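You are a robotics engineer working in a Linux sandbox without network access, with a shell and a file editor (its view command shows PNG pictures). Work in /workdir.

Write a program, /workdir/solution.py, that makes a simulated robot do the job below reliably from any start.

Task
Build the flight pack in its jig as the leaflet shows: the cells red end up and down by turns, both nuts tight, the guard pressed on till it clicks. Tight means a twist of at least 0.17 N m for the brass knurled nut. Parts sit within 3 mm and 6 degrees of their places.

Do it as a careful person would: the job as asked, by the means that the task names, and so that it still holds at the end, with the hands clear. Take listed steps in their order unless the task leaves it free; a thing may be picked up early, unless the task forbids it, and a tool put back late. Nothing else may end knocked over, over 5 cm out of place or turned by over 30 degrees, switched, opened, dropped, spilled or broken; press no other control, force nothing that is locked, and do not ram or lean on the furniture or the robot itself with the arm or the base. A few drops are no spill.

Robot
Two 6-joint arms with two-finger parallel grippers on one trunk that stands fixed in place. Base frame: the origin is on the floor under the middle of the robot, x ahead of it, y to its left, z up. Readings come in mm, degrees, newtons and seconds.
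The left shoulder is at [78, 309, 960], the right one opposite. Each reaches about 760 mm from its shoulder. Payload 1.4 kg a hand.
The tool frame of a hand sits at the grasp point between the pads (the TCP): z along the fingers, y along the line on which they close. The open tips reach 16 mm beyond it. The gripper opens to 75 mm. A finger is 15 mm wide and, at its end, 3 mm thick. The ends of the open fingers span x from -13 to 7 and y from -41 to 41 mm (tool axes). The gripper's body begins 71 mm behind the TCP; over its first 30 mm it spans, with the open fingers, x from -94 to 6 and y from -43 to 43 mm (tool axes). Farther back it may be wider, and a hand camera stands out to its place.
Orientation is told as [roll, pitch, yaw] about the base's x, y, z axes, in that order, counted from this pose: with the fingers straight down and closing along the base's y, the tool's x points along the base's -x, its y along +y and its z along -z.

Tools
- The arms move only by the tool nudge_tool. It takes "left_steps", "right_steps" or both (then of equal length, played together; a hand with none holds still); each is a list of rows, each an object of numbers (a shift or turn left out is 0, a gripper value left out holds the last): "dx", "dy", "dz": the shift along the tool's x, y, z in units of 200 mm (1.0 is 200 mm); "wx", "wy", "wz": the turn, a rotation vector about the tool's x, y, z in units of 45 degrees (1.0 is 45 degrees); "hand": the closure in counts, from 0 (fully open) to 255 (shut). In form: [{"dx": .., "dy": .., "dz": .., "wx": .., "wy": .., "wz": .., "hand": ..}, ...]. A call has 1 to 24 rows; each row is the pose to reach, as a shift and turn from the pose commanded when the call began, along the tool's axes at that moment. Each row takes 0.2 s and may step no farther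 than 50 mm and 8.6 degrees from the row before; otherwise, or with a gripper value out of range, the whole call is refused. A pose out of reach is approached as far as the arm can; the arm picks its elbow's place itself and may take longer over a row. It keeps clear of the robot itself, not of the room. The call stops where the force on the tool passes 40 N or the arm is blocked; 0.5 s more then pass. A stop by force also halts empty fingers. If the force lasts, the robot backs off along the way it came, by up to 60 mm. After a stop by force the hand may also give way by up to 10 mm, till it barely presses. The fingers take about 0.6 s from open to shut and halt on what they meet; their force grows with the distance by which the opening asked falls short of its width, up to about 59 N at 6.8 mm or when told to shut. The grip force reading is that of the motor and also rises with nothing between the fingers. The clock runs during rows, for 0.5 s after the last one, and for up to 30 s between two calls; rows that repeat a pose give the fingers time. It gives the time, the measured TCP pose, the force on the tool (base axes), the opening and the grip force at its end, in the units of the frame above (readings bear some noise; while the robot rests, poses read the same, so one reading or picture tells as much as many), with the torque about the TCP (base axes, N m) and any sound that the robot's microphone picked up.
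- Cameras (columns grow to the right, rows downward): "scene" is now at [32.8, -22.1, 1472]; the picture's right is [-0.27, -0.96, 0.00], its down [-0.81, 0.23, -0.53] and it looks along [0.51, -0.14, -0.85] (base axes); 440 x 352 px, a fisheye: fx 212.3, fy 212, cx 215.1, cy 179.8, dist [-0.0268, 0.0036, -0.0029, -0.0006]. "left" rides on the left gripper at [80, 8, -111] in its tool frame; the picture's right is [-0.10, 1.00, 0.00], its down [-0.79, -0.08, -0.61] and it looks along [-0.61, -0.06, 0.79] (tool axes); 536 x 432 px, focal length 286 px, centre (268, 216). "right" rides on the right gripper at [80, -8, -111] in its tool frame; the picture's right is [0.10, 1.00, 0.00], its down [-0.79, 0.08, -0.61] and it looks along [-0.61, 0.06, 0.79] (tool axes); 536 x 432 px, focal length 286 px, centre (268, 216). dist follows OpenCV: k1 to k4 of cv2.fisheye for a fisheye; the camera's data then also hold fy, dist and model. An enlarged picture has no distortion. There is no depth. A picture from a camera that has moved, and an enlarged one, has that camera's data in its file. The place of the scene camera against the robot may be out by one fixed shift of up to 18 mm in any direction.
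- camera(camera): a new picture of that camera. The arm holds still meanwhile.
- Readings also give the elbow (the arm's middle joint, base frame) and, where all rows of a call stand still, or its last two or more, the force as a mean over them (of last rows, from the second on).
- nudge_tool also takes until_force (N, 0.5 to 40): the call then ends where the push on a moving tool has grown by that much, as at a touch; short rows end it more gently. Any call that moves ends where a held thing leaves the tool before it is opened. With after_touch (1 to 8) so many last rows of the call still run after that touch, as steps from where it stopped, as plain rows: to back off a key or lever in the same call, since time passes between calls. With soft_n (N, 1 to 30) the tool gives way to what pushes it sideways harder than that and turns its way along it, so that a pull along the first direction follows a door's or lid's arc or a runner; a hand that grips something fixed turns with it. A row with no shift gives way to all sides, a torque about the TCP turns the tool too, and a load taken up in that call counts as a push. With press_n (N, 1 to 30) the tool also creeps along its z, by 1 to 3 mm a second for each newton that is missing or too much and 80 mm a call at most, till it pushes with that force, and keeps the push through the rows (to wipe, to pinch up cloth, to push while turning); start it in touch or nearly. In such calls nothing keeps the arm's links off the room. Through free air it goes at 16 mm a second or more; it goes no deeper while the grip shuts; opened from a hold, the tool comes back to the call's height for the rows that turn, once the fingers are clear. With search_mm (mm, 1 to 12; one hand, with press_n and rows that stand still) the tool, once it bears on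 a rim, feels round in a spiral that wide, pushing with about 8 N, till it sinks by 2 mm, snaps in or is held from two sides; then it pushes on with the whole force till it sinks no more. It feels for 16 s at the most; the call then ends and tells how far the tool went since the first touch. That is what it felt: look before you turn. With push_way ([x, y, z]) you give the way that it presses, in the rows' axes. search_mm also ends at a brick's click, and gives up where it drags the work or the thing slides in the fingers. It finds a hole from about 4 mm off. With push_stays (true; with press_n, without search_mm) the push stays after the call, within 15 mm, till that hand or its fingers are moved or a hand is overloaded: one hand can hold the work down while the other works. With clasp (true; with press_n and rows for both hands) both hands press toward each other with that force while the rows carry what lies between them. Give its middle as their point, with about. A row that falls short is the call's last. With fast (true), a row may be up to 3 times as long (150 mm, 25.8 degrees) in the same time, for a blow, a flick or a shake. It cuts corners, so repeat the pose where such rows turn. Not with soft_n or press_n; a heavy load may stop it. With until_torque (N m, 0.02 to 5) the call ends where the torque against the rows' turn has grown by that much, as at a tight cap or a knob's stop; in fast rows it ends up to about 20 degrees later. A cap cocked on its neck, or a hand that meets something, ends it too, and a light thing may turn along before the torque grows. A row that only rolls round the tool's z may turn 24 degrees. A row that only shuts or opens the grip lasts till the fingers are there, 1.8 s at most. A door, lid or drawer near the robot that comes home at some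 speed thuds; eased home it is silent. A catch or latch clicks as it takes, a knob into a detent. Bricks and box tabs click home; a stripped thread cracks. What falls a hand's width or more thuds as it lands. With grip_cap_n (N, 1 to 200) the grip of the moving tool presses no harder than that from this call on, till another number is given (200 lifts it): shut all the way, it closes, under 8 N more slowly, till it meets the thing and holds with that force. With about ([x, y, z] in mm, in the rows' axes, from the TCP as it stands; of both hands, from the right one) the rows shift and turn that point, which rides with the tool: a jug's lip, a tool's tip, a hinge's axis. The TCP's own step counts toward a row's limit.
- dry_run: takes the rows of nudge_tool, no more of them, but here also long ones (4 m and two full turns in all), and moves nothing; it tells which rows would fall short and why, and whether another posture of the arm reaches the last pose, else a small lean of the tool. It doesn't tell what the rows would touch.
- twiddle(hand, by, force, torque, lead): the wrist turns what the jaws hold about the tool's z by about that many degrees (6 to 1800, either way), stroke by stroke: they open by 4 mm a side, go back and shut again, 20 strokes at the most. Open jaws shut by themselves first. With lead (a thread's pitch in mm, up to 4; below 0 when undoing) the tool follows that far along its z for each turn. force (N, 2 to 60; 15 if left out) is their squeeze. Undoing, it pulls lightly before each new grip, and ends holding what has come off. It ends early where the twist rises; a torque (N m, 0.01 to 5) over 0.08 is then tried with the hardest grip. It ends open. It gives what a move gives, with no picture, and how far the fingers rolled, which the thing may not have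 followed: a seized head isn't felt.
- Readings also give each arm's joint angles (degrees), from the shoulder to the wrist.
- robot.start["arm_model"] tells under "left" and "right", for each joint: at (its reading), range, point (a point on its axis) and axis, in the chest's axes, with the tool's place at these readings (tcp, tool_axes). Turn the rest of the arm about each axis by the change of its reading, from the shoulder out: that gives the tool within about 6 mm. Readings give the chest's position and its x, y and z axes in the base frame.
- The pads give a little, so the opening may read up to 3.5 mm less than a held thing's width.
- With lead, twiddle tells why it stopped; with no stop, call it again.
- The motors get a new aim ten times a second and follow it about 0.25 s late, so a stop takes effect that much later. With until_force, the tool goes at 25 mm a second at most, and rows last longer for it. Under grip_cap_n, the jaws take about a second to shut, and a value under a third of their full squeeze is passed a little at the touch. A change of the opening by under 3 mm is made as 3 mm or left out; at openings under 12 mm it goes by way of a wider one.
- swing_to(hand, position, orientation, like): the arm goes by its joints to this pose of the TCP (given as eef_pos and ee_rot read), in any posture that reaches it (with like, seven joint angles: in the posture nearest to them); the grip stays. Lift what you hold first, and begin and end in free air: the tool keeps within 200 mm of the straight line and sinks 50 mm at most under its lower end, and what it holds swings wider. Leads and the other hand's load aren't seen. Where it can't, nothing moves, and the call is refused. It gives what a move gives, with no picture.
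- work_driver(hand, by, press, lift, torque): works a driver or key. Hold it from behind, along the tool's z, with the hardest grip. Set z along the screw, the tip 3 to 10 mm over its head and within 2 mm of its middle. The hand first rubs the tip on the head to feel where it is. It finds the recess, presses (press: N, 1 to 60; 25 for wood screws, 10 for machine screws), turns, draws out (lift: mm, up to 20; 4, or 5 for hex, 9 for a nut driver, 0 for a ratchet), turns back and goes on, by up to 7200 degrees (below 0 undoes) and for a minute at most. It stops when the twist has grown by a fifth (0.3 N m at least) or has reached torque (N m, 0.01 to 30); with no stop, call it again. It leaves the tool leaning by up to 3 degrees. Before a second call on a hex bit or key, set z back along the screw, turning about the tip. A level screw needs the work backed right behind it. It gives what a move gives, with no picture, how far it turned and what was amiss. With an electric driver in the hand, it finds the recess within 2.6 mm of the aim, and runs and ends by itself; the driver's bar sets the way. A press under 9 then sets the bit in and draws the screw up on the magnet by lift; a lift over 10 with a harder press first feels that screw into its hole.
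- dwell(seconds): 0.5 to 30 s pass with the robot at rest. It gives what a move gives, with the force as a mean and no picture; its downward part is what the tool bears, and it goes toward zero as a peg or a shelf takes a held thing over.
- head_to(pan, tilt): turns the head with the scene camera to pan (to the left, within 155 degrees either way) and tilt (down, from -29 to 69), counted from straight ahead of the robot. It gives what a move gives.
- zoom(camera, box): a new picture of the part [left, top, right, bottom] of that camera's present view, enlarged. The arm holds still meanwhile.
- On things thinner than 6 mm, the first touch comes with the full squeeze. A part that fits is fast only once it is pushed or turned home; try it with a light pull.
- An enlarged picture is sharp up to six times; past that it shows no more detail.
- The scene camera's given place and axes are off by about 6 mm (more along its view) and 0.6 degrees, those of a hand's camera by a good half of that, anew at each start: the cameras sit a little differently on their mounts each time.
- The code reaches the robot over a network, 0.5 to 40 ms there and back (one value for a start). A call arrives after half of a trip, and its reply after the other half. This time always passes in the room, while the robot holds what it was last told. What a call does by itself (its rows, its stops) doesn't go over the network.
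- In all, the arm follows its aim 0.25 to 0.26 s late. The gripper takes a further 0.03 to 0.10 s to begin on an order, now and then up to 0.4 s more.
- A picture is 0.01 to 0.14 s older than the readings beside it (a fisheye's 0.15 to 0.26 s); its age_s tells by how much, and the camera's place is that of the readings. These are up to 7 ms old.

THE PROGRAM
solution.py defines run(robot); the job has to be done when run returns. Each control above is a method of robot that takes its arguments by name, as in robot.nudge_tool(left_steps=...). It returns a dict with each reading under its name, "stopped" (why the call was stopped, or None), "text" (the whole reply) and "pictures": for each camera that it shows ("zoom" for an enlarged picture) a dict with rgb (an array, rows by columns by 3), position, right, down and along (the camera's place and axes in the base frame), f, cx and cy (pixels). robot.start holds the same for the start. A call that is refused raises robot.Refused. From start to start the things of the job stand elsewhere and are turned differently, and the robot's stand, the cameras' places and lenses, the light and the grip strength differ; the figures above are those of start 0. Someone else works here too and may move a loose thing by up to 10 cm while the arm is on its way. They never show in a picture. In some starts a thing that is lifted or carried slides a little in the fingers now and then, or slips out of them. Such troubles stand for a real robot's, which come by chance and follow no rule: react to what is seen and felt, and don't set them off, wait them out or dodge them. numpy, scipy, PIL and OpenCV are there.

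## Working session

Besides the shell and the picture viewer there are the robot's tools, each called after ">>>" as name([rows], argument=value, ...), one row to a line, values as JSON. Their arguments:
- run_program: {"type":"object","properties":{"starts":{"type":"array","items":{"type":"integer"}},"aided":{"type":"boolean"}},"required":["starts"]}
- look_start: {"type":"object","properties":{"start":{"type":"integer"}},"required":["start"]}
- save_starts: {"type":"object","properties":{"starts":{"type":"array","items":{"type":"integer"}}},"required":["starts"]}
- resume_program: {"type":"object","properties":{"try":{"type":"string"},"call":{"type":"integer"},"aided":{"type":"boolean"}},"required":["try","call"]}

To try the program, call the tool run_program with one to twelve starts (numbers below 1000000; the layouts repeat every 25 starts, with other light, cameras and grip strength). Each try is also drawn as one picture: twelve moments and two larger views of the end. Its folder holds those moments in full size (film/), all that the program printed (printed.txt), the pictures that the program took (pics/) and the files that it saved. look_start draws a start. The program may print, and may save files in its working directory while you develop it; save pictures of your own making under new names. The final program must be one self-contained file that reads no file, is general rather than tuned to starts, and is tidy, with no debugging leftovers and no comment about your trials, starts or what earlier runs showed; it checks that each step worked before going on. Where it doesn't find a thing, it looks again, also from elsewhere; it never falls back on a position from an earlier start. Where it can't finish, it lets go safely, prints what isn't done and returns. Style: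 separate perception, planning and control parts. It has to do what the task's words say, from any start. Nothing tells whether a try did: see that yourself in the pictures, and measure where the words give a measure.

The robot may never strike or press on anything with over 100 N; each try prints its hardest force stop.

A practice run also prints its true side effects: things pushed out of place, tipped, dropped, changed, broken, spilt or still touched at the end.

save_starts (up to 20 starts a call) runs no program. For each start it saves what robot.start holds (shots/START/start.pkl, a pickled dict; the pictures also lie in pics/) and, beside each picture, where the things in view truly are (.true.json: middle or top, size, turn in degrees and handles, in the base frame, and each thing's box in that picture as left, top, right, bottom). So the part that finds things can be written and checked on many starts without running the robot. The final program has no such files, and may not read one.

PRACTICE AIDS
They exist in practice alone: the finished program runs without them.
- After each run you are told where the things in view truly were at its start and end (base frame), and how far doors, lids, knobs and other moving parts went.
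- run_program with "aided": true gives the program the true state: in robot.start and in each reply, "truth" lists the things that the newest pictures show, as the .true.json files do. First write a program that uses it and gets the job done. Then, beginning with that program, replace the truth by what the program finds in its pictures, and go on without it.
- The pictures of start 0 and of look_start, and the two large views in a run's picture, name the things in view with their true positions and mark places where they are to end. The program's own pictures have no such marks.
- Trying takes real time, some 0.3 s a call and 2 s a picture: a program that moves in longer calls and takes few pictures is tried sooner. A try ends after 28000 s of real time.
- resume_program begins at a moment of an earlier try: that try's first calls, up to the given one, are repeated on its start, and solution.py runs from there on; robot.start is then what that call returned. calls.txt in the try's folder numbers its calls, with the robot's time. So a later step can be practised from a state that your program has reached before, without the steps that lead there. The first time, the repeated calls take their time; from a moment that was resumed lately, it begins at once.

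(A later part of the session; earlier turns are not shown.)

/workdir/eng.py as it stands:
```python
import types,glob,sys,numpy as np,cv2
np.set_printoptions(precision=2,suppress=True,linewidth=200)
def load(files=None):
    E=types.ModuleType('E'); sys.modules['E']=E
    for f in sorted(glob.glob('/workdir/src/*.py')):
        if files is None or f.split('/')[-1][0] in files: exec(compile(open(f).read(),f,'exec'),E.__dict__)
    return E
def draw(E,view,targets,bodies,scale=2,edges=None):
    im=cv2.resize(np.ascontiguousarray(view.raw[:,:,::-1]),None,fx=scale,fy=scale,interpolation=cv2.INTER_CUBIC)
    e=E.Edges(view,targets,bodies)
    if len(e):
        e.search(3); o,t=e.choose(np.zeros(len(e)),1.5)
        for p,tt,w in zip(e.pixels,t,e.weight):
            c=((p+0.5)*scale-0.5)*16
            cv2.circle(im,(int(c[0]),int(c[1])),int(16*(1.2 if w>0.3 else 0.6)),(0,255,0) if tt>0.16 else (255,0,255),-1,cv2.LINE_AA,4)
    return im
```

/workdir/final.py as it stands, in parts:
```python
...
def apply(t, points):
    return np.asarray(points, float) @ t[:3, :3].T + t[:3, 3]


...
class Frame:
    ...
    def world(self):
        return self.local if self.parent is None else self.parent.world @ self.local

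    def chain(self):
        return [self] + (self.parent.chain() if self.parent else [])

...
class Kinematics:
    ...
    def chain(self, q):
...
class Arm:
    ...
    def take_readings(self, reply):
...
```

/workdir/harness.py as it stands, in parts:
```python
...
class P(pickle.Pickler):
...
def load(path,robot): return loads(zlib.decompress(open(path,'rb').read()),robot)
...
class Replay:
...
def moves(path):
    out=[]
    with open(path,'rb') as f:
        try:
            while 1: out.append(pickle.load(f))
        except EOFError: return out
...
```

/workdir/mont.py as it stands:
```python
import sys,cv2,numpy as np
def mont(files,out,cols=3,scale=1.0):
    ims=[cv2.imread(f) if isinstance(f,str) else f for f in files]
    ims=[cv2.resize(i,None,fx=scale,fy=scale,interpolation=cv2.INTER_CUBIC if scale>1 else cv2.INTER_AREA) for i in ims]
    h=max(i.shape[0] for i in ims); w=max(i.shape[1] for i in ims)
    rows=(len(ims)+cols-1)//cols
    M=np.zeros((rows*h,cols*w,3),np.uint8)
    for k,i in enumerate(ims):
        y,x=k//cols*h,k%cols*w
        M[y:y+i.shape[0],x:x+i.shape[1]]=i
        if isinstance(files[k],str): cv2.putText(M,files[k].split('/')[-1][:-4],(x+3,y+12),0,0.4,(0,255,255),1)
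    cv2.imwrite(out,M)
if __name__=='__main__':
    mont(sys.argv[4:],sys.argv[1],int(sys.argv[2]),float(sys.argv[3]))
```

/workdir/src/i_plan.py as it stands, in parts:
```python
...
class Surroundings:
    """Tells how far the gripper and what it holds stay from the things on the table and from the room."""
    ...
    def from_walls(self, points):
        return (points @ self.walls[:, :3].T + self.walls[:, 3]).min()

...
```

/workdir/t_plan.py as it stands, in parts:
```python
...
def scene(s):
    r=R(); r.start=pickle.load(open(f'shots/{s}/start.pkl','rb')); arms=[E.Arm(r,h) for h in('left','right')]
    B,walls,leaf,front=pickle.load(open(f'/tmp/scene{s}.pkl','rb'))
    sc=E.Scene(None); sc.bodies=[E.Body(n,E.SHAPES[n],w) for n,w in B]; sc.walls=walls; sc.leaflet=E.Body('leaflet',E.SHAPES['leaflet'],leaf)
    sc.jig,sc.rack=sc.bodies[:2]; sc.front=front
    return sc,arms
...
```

```bash
cd /workdir; for s in 17 19 10; do echo == $s; grep -B3 -A1 "^!!.*\(blocked\|limit\)" runs/041_start$s/trace.txt | grep -v "^observe\|^--\|^## PRINT" | cut -c1-190 | sed 's/the commanded pose.*measured on.//' | head -60; done
```

```text
== 17
locate [64-67 t102] board[367, 19, 750] y88 t0 T[360, 24, 750] y89 t0
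put_down [47-67 t102]
back_off [67-67 t102]
!! 71 nudge_tool stopped in row 4 (right hand): the arm was blocked;  [] 75.0 30.8
back_off [67-71] RAISED Trouble('stopped in row 4 (right hand): the arm was blocked; the commanded pose is now the measured
== 19
grasp [31-48 t84] board w 20.9 miss [-0.7 0.1 -0.8 -0.0 -0.4 -0.3]
!! 52 nudge_tool stopped in row 16 (right hand): the arm was blocked;  [] 75.0 20.9
put_down [51-52] RAISED Trouble('stopped in row 16 (right hand): the arm was blocked; the commanded pose is now the measured
back_off [52-52 t91]
!! 63 nudge_tool stopped in row 4 (right hand): the arm was blocked;  [] 75.0 20.9
put_down [57-63] RAISED Trouble('stopped in row 4 (right hand): the arm was blocked; the commanded pose is now the measured
== fill cover 9 ck 696
next_move [696-696 t729] cover[593, -278, 745] y70 t0 VIA [376.0 -120.0] r 8.2 (l-20 y-109 rm14 op18) (l-19 y98 rm29 op18) x-14 real 1155
!! 699 nudge_tool stopped in row 20 (right hand): the arm was blocked;  [] 35.9 44.6
grasp [696-699] RAISED Trouble('stopped in row 20 (right hand): the arm was blocked; the commanded pose is now the measured
back_off [699-699 t747]
!! 703 nudge_tool stopped in row 8 (right hand): the arm was blocked;  [] 35.9 44.6
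back_off [699-703] RAISED Trouble('stopped in row 8 (right hand): the arm was blocked; the commanded pose is now the measured
look_round [716-716 t762]
== fill cover 9 ck 716
next_move [716-716 t762] cover[594, -279, 745] y70 t0 VIA [389.0 -463.0] r 9.1 (l-25 y-109 rm14 op18) (l-24 y70 rm37 op18) x15 real 1198
!! 717 nudge_tool stopped in row 24 (right hand): the arm was blocked;  [] 35.9 44.6
grasp [716-717] RAISED Trouble('stopped in row 24 (right hand): the arm was blocked; the commanded pose is now the measured
look_round [732-732 t789]
== fill cover 9 ck 732
next_move [732-732 t789] cover[594, -279, 745] y70 t0 VIA [417.0 -274.0] r 9.5 (l-20 y-109 rm15 op18) (l-19 y80 rm31 op18) x-30 real 1234
!! 734 nudge_tool stopped in row 12 (right hand): the arm was blocked (forearm on something outside); the commanded pose is now [] 35.9 44.6
grasp [732-734] RAISED Trouble('stopped in row 12 (right hand): the arm was blocked (forearm on something outside); the com
look_round [748-748 t818]
== fill cover 9 ck 748
next_move [748-748 t818] cover[594, -279, 745] y70 t0 VIA [428.0 -429.0] r 10.0 (l-25 y-109 rm15 op18) (l-24 y68 rm32 op18) x0 real 1271
!! 750 nudge_tool stopped in row 5 (right hand): the arm was blocked (forearm on something outside); the commanded pose is now t [] 35.9 44.6
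grasp [748-750] RAISED Trouble('stopped in row 5 (right hand): the arm was blocked (forearm on something outside); the comm
back_off [750-750 t835]
!! 754 nudge_tool stopped in row 7 (right hand): the arm was blocked;  [] 35.9 44.6
back_off [750-754] RAISED Trouble('stopped in row 7 (right hand): the arm was blocked; the commanded pose is now the measured
== 10
look_round [734-734 t821]
== fill cover 9 ck 734
next_move [734-734 t821] cover[580, -306, 745] y-115 t0 -> r 6.2 (l-34 y-115 rm22 op18) (l-34 y-90 rm7 op18) x44 real 1257
!! 736 nudge_tool stopped in row 12 (right hand): the arm was blocked (forearm on something outside); the commanded pose is now [] 36.3 45.2
grasp [734-736] RAISED Trouble('stopped in row 12 (right hand): the arm was blocked (forearm on something outside); the com
look_round [751-751 t849]
== fill cover 9 ck 751
next_move [751-751 t849] cover[580, -306, 745] y-115 t0 -> r 6.7 (l-29 y-115 rm22 op18) (l-29 y-90 rm9 op18) x59 real 1295
!! 753 nudge_tool stopped in row 7 (right hand): the arm was blocked (forearm on something outside); the commanded pose is now t [] 36.3 45.2
grasp [751-753] RAISED Trouble('stopped in row 7 (right hand): the arm was blocked (forearm on something outside); the comm
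look_round [768-768 t877]
== fill cover 9 ck 768
next_move [768-768 t877] cover[580, -306, 745] y-115 t0 -> r 7.7 (l-34 y-115 rm22 op18) (l-34 y-90 rm7 op18) x45 real 1331
!! 770 nudge_tool stopped in row 12 (right hand): the arm was blocked (forearm on something outside); the commanded pose is now [] 36.3 45.2
grasp [768-770] RAISED Trouble('stopped in row 12 (right hand): the arm was blocked (forearm on something outside); the com
back_off [770-770 t893]
!! 774 nudge_tool stopped in row 5 (right hand): the arm was blocked;  [] 36.3 45.2
back_off [770-774] RAISED Trouble('stopped in row 5 (right hand): the arm was blocked; the commanded pose is now the measured
look_round [788-788 t911]
== fill cover 9 ck 788
next_move [788-788 t911] cover[580, -306, 745] y-115 t0 -> r 8.3 (l-29 y-115 rm22 op18) (l-29 y-90 rm9 op18) x59 real 1376
!! 790 nudge_tool stopped in row 8 (right hand): the arm was blocked;  [] 36.3 45.2
grasp [788-790] RAISED Trouble('stopped in row 8 (right hand): the arm was blocked; the commanded pose is now the measured
look_round [805-805 t938]
== fill cover 9 ck 805
next_move [805-805 t938] cover[580, -306, 745] y-115 t0 VIA [443.0 6.0] r 8.8 (l24 y64 rm17 op18) (l24 y72 rm31 op18) x15 real 1414
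!! 806 nudge_tool stopped in row 14 (right hand): the force on the tool passed its limit at 40 N (the readings are from after th [] 36.3 45.2
grasp [805-806] RAISED Trouble('stopped in row 14 (right hand): the force on the tool passed its limit at 40 N (the reading
look_round [819-819 t957]
== fill cover 9 ck 819
next_move [819-819 t957] cover[580, -306, 745] y-115 t0 -> r 9.2 (l-34 y-115 rm22 op18) (l-34 y-90 rm7 op18) x44 real 1444
!! 821 nudge_tool stopped in row 11 (right hand): the arm was blocked (forearm on something outside); the commanded pose is now [] 36.3 45.2
grasp [819-821] RAISED Trouble('stopped in row 11 (right hand): the arm was blocked (forearm on something outside); the com
```

View /workdir/runs/041_start19/film.png

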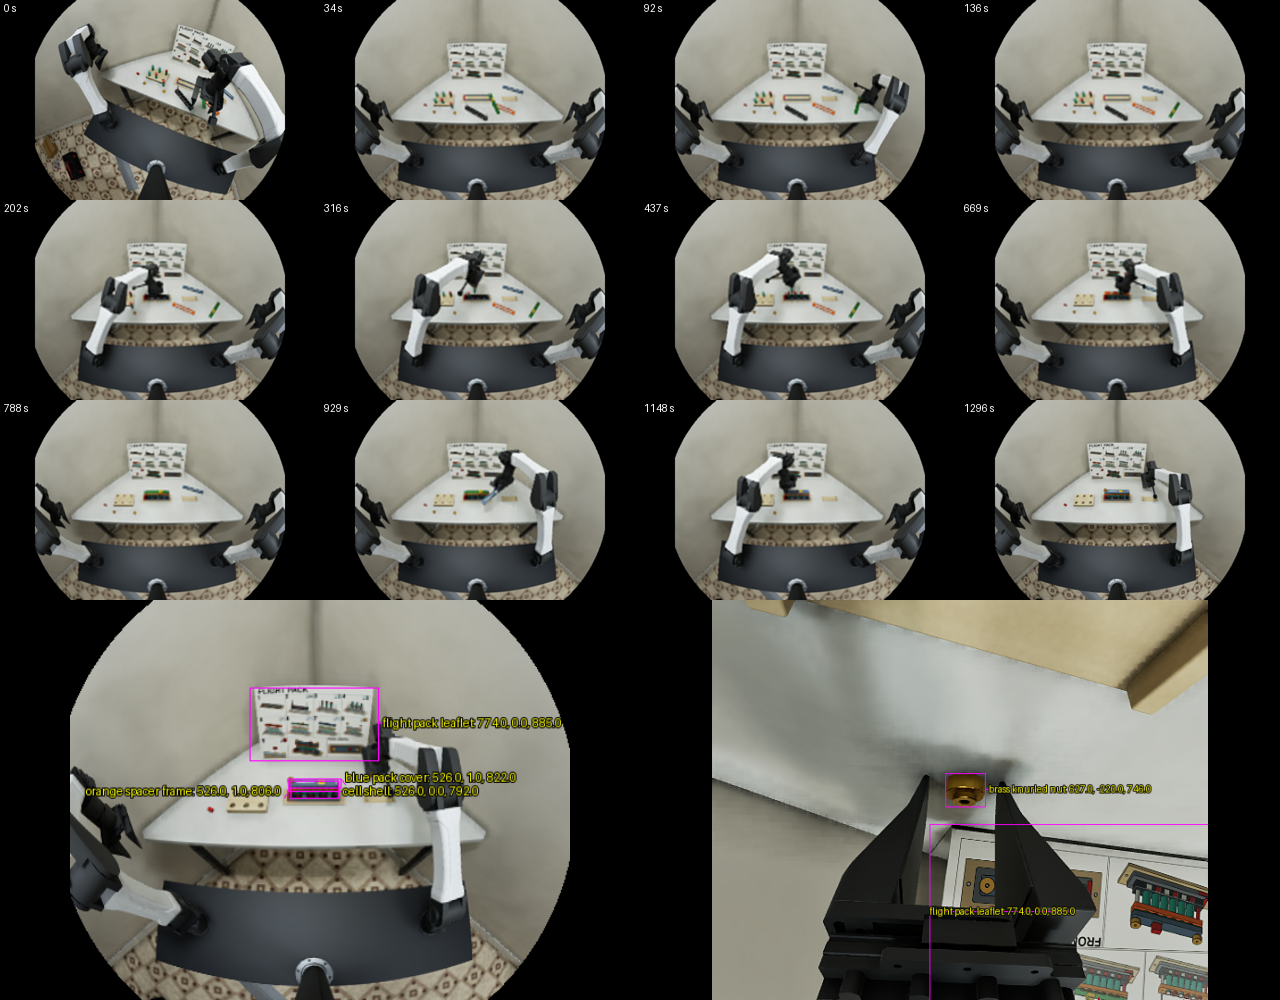

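```bash
cd /workdir; cat > /tmp/t3.py <<'E'
import sys,glob; sys.path.insert(0,'/workdir')
from harness import *
for s in (17,19,10):
    J=load(sorted(glob.glob(f'runs/041_start{s}/ck_*.pkl'))[0],Replay([])); ar=E.Surroundings(J.scene)
    print(s,'walls',ar.walls.round(2).tolist(),'leaflet',J.scene.leaflet.world[:3,3],'front',J.scene.front)
    for m in moves(f'runs/041_start{s}/moves.pkl'):
        st=m[3].get('stopped')
        if st and ('blocked' in st or 'limit' in st):
            arm=J.hands.arms[1 if 'right' in st else 0]; arm.take_readings(m[3]); T,P,A=arm.kin.chain(arm.q)
            w=lambda p:ar.from_walls(np.atleast_2d(p))
            cam=E.apply(T,E.PALM_HULLS[2].corners); pal=E.apply(T,np.vstack([h.corners for h in E.PALM_HULLS[:2]]))
            print(m[0],'forearm' in st,'q',arm.q/E.DEG,'tcp',T[:3,3],'F',m[3][arm.side+'_contact_force'],'| wall: tcp %d cam %d palm %d'%(w(T[:3,3]),w(cam),w(pal)),'joints',[int(w(p)) for p in P[2:]],'j4',P[3])
print('points',arm.kin.points,arm.kin.tool)
E
python3 /tmp/t3.py
```

```text
17 walls [[-0.71, 0.71, -0.0, 657.29], [-0.71, -0.71, -0.0, 802.95]] leaflet [680.7  96.3 740.0] front 303.6791993051788
71 False q [-27.9   7.6  98.5  71.5  88.8 -12.7] tcp [ 299.3 -433.8  969.3] F [-1.7, 0.5, -0.4] | wall: tcp 138 cam 127 palm 35 joints [350, 109, 68, 105] j4 [ 331.3 -443.6 1211.4]
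19 walls [[-0.71, 0.71, -0.0, 739.11], [-0.71, -0.71, -0.0, 741.01]] leaflet [694.7   1.3 740.0] front 320.7326076896559
52 False q [-24.0  43.3  82.6  57.8  92.0  96.7] tcp [ 463.1 -438.2  815.4] F [-1.6, 0.0, -0.6] | wall: tcp 101 cam 66 palm 28 joints [296, 78, 46, 84] j4 [ 457.2 -476.9 1056.9]
63 False q [-16.4  51.9  73.6  57.1  92.1  30.8] tcp [ 461.1 -401.1  790.4] F [-0.4, 0.1, -0.7] | wall: tcp 129 cam 125 palm 29 joints [284, 78, 47, 82] j4 [ 503.3 -430.5 1029.3]
699 False q [ -9.1  62.0  46.3  73.6  72.5 101.7] tcp [ 574.3 -289.8  844.2] F [-2.4, 0.3, -0.4] | wall: tcp 128 cam 74 palm 25 joints [279, 75, 45, 85] j4 [ 558.4 -379.4 1063.9]
703 False q [-15.0  46.6  50.8  81.0  75.0  87.8] tcp [ 533.5 -337.9  946.3] F [-3.9, 1.3, -1.4] | wall: tcp 122 cam 83 palm 22 joints [301, 84, 48, 86] j4 [ 506.9 -419.2 1169.4]
717 False q [ -6.6  70.4  42.0  65.9  67.1 103.9] tcp [ 603.5 -258.5  800.5] F [-3.4, 0.5, -0.6] | wall: tcp 129 cam 74 palm 23 joints [273, 78, 45, 84] j4 [ 574.8 -359.7 1010.6]
734 True q [-10.8  56.8  40.1  83.9  71.9  98.5] tcp [ 563.3 -300.9  916.1] F [-2.6, 0.2, -0.8] | wall: tcp 128 cam 76 palm 26 joints [285, 78, 46, 85] j4 [ 542.8 -391.5 1134.7]
750 True q [ -8.8  62.4  51.8  64.7  67.2 102.2] tcp [ 585.5 -275.5  826.6] F [0.2, -0.7, -0.5] | wall: tcp 130 cam 75 palm 25 joints [279, 79, 46, 85] j4 [ 556.3 -376.2 1036.9]
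754 False q [-13.6  49.2  55.1  75.6  70.0  89.8] tcp [ 542.0 -315.8  914.8] F [-3.6, 0.7, -0.1] | wall: tcp 132 cam 83 palm 26 joints [296, 81, 47, 87] j4 [ 518.9 -411.2 1130.0]
10 walls [[-0.71, 0.71, -0.0, 746.68], [-0.71, -0.71, -0.0, 790.99]] leaflet [697.4  14.3 740.0] front 358.42814689775855
736 True q [-18.1  52.6  82.1  46.5  57.6  95.6] tcp [ 523.7 -318.9  799.9] F [0.5, 0.1, 0.9] | wall: tcp 150 cam 89 palm 43 joints [287, 94, 60, 104] j4 [ 484.2 -438.8  990.7]
753 True q [-18.6  47.9  80.3  53.5  62.3  94.7] tcp [ 517.0 -330.8  831.8] F [-1.4, 0.5, 0.9] | wall: tcp 147 cam 89 palm 43 joints [298, 93, 59, 103] j4 [ 482.5 -441.9 1032.5]
770 True q [-18.0  52.3  81.9  47.0  57.6  95.9] tcp [ 524.2 -318.5  802.7] F [0.9, 0.0, 0.7] | wall: tcp 150 cam 89 palm 43 joints [287, 94, 60, 104] j4 [ 484.7 -438.2  993.6]
774 False q [-21.7  43.9  84.2  52.7  60.4  85.8] tcp [ 501.2 -346.3  850.0] F [0.4, -0.8, -1.4] | wall: tcp 147 cam 93 palm 41 joints [305, 94, 59, 102] j4 [ 462.3 -460.2 1046.8]
790 False q [-18.6  46.7  80.2  54.3  62.4  94.8] tcp [ 517.6 -331.3  840.9] F [1.2, -2.1, 0.9] | wall: tcp 146 cam 89 palm 43 joints [301, 94, 60, 103] j4 [ 481.2 -441.4 1041.9]
806 False q [-20.0  37.2  69.9  67.5  76.3 -45.1] tcp [ 461.0 -436.4  911.1] F [3.4, -1.0, 0.3] | wall: tcp 112 cam 81 palm 35 joints [329, 101, 59, 95] j4 [ 465.4 -447.5 1155.8]
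821 True q [-18.1  52.0  84.3  40.4  57.6  95.5] tcp [ 532.9 -321.7  797.0] F [1.2, -0.2, 0.2] | wall: tcp 142 cam 88 palm 43 joints [288, 98, 59, 102] j4 [ 479.1 -436.9  987.2]
points [[  60.1 -300.1  919.2]
 [  74.3 -286.0  960.1]
 [ 131.9 -228.5 1211.3]
 [ 310.2  -50.8 1226.9]
 [ 338.3  -22.8 1153.0]
 [ 310.4  -50.7 1117.6]] [[ -1.0  -0.0   0.0 266.9]
 [ -0.0   1.0  -0.0 -51.5]
 [ -0.0  -0.0  -1.0 986.5]
 [  0.0   0.0   0.0   1.0]]
```

```bash
cd /workdir; ls; wc -l src/*.py; cat harness.py; cat build.py
```

```text
__pycache__
ba.py
build.py
cal1.py
cal2.pkl
cal2.py
dev.py
dump_true.py
eng.py
final.py
fing1.py
fing2.py
harness.py
kin.py
models.py
mont.py
ortho.py
pics
plot.py
runs
shots
solution.py
src
start0
stiff.py
t_dbg.py
t_find.py
t_hull.py
t_id.py
t_id2.py
t_plan.py
t_route.py
t_scene.py
verb
   143 src/a_base.py
   191 src/b_shapes.py
    10 src/c_colours.py
   111 src/d_parts.py
   279 src/e_fit.py
   142 src/f_find.py
   261 src/g_scene.py
    93 src/g_track.py
    91 src/h_kin.py
   523 src/i_plan.py
   279 src/k_arm.py
   317 src/l_hands.py
   144 src/m_job.py
  2584 total
import sys,time,pickle,copyreg,io,zlib,traceback,numpy as np,cv2
sys.path.insert(0,'/workdir')
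import eng
from mont import mont
T0=time.time(); E=eng.load(); D=np.repeat([1,E.DEG],3)
np.set_printoptions(precision=1,suppress=True,linewidth=250,floatmode='fixed',sign='-')
LOG=None
def log(*a):
    global LOG
    if LOG is None: LOG=open('trace.txt','w')
    print(*[' '.join(str(x).split()).replace('[ ','[') for x in a],file=LOG,flush=True)
NM=dict(cell='lithium cell',shell='cell shell',spacer='orange spacer frame',board='green contact board',cover='blue pack cover',nut='brass knurled nut',guard='red connector guard',jig='jig')
class Robot:
    def __init__(s,robot,base=0): s.r=robot; s.n=base; s.start=robot.start; s.Refused=robot.Refused; s.last=robot.start; s.truth=robot.start.get('truth'); s.keep=None; s.t=robot.start.get('time_s',0); s.hist=[]
    def __getattr__(s,n):
        def f(**k):
            r=getattr(s.r,n)(**k); s.n+=1; s.t=r.get('time_s',s.t)
            if r.get('stopped') or 'heard' in r.get('text',''): log('!!',s.n,n,str(r.get('stopped'))[:110],[l for l in r['text'].split('\n') if 'heard' in l],r.get('left_width'),r.get('right_width'))
            if r.get('truth'): s.truth=r['truth']
            if n not in('camera','zoom'):
                with open('moves.pkl','ab') as f: pickle.dump((s.n,n,k,{a:b for a,b in r.items() if a not in('pictures','truth')},s.__dict__.pop('note',None)),f)
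            if s.keep is not None: s.keep.append(r)
            return r
        return f
class P(pickle.Pickler):
    def persistent_id(s,o):
        if isinstance(o,Robot): return ('robot',)
        for k,v in E.SHAPES.items():
            if o is v: return ('shape',k)
        for k,v in enumerate(E.SLOTS):
            if o is v: return ('slot',k)
class U(pickle.Unpickler):
    def persistent_load(s,p): return s.robot if p[0]=='robot' else E.SHAPES[p[1]] if p[0]=='shape' else E.SLOTS[p[1]]
def dumps(obj):
    f=io.BytesIO(); P(f).dump(obj); return f.getvalue()
def loads(b,robot):
    u=U(io.BytesIO(b)); u.robot=robot; return u.load()
def save(robot,obj): open(f'ck_{robot.n:04d}.pkl','wb').write(zlib.compress(dumps(obj),1))
def load(path,robot): return loads(zlib.decompress(open(path,'rb').read()),robot)
def show(fit,name,scale=1):
    ims=[eng.draw(E,v,fit.targets,fit.bodies,scale) for v in fit.views]; mont(ims,name+'.jpg',len(ims))
def tw(a,b): return E.displacement(a,b)/D
class Replay:
    Refused=KeyError
    def __init__(s,replies): s.replies=list(replies)
    def __getattr__(s,n): return lambda **k: s.replies.pop(0)
def reload(path):
    blob,replies,truth=pickle.loads(zlib.decompress(open(path,'rb').read()))
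    return loads(blob,Replay(replies))+(truth,)
def brief(b): return '%s%s y%d t%d'%(b.name,b.centre.round().astype(int).tolist(),E.yaw_of(b.world)/E.DEG,E.tilt_of(b.world)/E.DEG)
def true_of(robot,b):
    c=[t for t in robot.truth or [] if t['name']==NM.get(b.name)]
    if not c: return ''
    t=min(c,key=lambda t:np.linalg.norm(t['centre']-b.centre)); return 'T%s y%d t%d'%([int(v) for v in t['centre']],t['yaw'],t['tilt'])
def desc(t):
    f=lambda T,o:'(l%d y%d rm%d op%d)'%(np.degrees(np.arcsin(-T[2,0])),np.degrees(np.arctan2(-T[0,1],T[1,1])),np.degrees(t.arm.kin.solve(T)[1]),o)
    if isinstance(t,E.Pull): return 'PULL %s %.1f %s %s ang %d'%(t.arm.side[0],t.cost,f(t.tools()[0],0),t.contact,round(t.angle/E.DEG))
    return '%s %s %.1f %s %s x%d'%('->' if t.slot else 'VIA %s'%(t.place[:2,3].round(),),t.arm.side[0],t.cost,f(t.source.place@t.hold,t.take_opening-t.width),f(t.place@t.hold,t.leave_opening-t.width),E.apply(t.hold,E.TIP)[0])
def trace(robot,pics=True):
    note_commands(robot)
    def wrap(cls,name,after=None,dump=None,before=None):
        old=getattr(cls,name)
        def f(self,*a,**k):
            n=robot.n; ctx=before(self,*a,**k) if before else None
            if dump: blob=dumps((self,a,k)); outer=robot.keep; robot.keep=[]
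            r=err=None
            try: r=old(self,*a,**k)
            except Exception as e: err=e; raise
            finally:
                if dump:
                    if err or dump(self,r,*a,**k): open('%s%04d.pkl'%(name[:4],robot.n),'wb').write(zlib.compress(pickle.dumps((blob,robot.keep,robot.truth)),1))
                    robot.keep=None if outer is None else outer+robot.keep
                if err: log(f'{name} [{n}-{robot.n}] RAISED',repr(err)[:100])
            if after: log(f'{name} [{n}-{robot.n} t{robot.t:.0f}]',*(after(self,r,ctx,*a,**k) if before else after(self,r,*a,**k)))
            return r
        setattr(cls,name,f)
    def obs(self,fit,ctx,arm,part,*a,**k):
        if pics: show(fit,'o%04d'%robot.n)
        marks=[(*fit.support(b),b.name) for b in fit.targets[1:]]; marks=[m for m in marks if m[1]>40]
        return (part.name,'sup %.2f/%d'%fit.support(part),'tool',tw(ctx[0],arm.tool.world),'part',E.twist_between(ctx[1],part.local)/D,'worst %.2f/%d %s'%min(marks) if marks else '')
    wrap(E.Tracker,'observe',obs,lambda self,fit,arm,part,*a,**k:fit.support(part)[0]<0.5,lambda self,arm,part,*a,**k:(arm.tool.world,part.local))
    tot=lambda fit:'%.2f/%d'%(lambda s:(s[0]@s[1]/s[1].sum(),s[1].sum()))(np.array([fit.support(b) for b in fit.targets]).T)
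    wrap(E.Tracker,'place_camera',lambda self,fit,ctx,arm:(tot(fit),E.twist_between(ctx,arm.camera.local)/D),before=lambda self,arm:arm.camera.local)
    wrap(E.Tracker,'place_hand',lambda self,fit,arm:(tot(fit),tw(arm.read,arm.tool.world)),lambda *a:False)
    wrap(E.Tracker,'locate',lambda self,r,arm,part:(brief(part),true_of(robot,part)))
    wrap(E.Scene,'take_stock',lambda self,r,*a:(len(self.bodies),[brief(b) for b in self.loose() if b.name!='cell' or not b.lies_on(self.rack)],'\nTRUTH',[(t['name'].split()[-1],[int(v) for v in t['centre']],int(t['yaw']),int(t['tilt'])) for t in robot.truth or []]))
    wrap(E.Job,'regroup',None,None)
    old_stock=E.Scene.take_stock
    sm=lambda self,r,arm,seat,*a,**k:(r if r is not None else '',seat.miss(seat.part.world)/D,'F',np.array(arm.reading('contact_force')))
    for n in('bring','swing','lower','engage','slide_home','press_till_click'): wrap(E.Hands,n,sm)
    wrap(E.Hands,'align',lambda self,r,arm,seat,*a,**k:(seat.landing(arm)[0],'h %.1f'%(seat.height-seat.entry)))
    wrap(E.Hands,'grasp',lambda self,r,plan:(plan.part.name,'w',plan.arm.opening,'miss',E.twist_between(plan.hold,E.inverse(plan.part.local))/D))
    for n in('rock','put_down','pull','back_off','look_round'): wrap(E.Hands,n,lambda *a:())
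    wrap(E.Hands,'wind',lambda self,r,st,watch:('%d/%d'%(r[0]/E.DEG,st.span/E.DEG),type(r[1]).__name__,'h %.2f'%(st.nut.home[2,3]-E.COVER_TOP),'back',tw(st.tool(0),st.arm.tool.world)[:3],true_of(robot,st.nut)))
    wrap(E.Hands,'screw',lambda self,r,nut,**k:('%d'%(r/E.DEG),'h %.2f'%(nut.home[2,3]-E.COVER_TOP)))
    wrap(E.Planner,'next_move',lambda self,r,slot:(brief(r.part),desc(r),'real %d'%(time.time()-T0)))
    old_fill,old_regroup=E.Job.fill,E.Job.regroup
    def fill(self,slot): save(robot,self); log('== fill',slot.name,E.SLOTS.index(slot),'ck',robot.n); return old_fill(self,slot)
    E.Job.fill=fill
    old_over=E.Scene.overview
    def stock(self,chart,slot=None):
        blob=dumps((self,chart.views,slot)); outer=robot.keep; robot.keep=[]
        try: return old_stock(self,chart,slot)
        finally: open('stock%04d.pkl'%robot.n,'wb').write(zlib.compress(pickle.dumps((blob,robot.keep,robot.truth)),1)); robot.keep=outer
    E.Scene.take_stock=stock
class Abort(BaseException): pass
def inject(drops):
    """Opens the fingers part way along chosen carries: drops = {name: [fraction or None for each carry]}."""
    old_travel,old_nudge=E.Arm.travel,E.Arm.nudge; left=[None]
    def travel(self,route,opening=None):
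        todo=drops.get(self.held.name) if self.held is not None else None
        f=todo.pop(0) if todo else None
        left[0]=None if f is None else int(f*(E.row_marks(np.array([self.q,*route]))[-1]+4))
        try: return old_travel(self,route,opening)
        finally: left[0]=None
    def nudge(self,rows,**k):
        if left[0] is not None:
            if left[0]<len(rows):
                n=left[0]; left[0]=None; rows=[dict(r) for r in rows[:n+2]]
                for r in rows[n:]: r['hand']=E.closure(self.opening+14)
                old_nudge(self,rows,**k); self.grip(0); self.command,self.adrift=self.read,True
                log('## DROP',self.held.name,'from',self.held.centre); raise E.Slip('dropped on purpose')
            left[0]-=len(rows)
        return old_nudge(self,rows,**k)
    E.Arm.travel,E.Arm.nudge=travel,nudge
def start_number(robot):
    import glob
    for p in glob.glob('/workdir/shots/*/start.pkl'):
        s=pickle.load(open(p,'rb'))
        if np.abs(np.array(s['left_eef_pos'])-robot.start['left_eef_pos']).max()<3 and np.abs(np.array(s['right_eef_pos'])-robot.start['right_eef_pos']).max()<3: return int(p.split('/')[-2])
def go(robot,ck=None,stop_at=None,pics=True,troubles=5,real=4500,drops=None):
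    """Runs the job, or the rest of it from a checkpoint, with a trace."""
    base=int(ck[-8:-4]) if ck else 0
    robot=Robot(robot,base); trace(robot,pics)
    if drops: inject(drops)
    J=load(ck,robot) if ck else E.Job(robot)
    if ck: J.prepare=lambda:None
    old=E.Job.insist
    def insist(self,slot,step):
        if slot is stop_at: raise E.Trouble('end of the test')
        if ck and slot in self.filled and step.__name__=='fill': return self.filled[slot]
        return old(self,slot,step)
    E.Job.insist=insist
    seen=[]
    def say(*a):
        print(*a); log('## PRINT',*a); seen.append(a)
        if len(seen)>troubles and not fin: raise Abort
    fin=[]; E.print=say
    old_nudge=E.Arm.nudge
    def nudge(self,rows,**k):
        if time.time()-T0>real and not fin: raise Abort
        return old_nudge(self,rows,**k)
    E.Arm.nudge=nudge
    if ck: del J.prepare; E.Job.prepare=lambda self:None
    try:
        try: J.build()
        except (E.Trouble,robot.Refused) as t: print('Stopped:',t)
        except Abort: print('aborted'); save(robot,J); return
        fin.append(1); J.finish()
    except Exception: log(traceback.format_exc()); raise
    robot.camera(camera='scene'); log('end',robot.n,robot.t,'real',time.time()-T0); print('calls',robot.n,'t',robot.t,'real %d'%(time.time()-T0))

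def moves(path):
    out=[]
    with open(path,'rb') as f:
        try:
            while 1: out.append(pickle.load(f))
        except EOFError: return out
def note_commands(robot):
    old=E.Arm.nudge
    def nudge(self,rows,**k):
        robot.note=(self.side,self.command,self.lags.copy()); return old(self,rows,**k)
    E.Arm.nudge=nudge
import glob
parts=[open(f).read().strip('\n') for f in sorted(glob.glob('/workdir/src/*.py'))]
open('/workdir/final.py','w').write('\n\n\n'.join(parts)+'\n')
```

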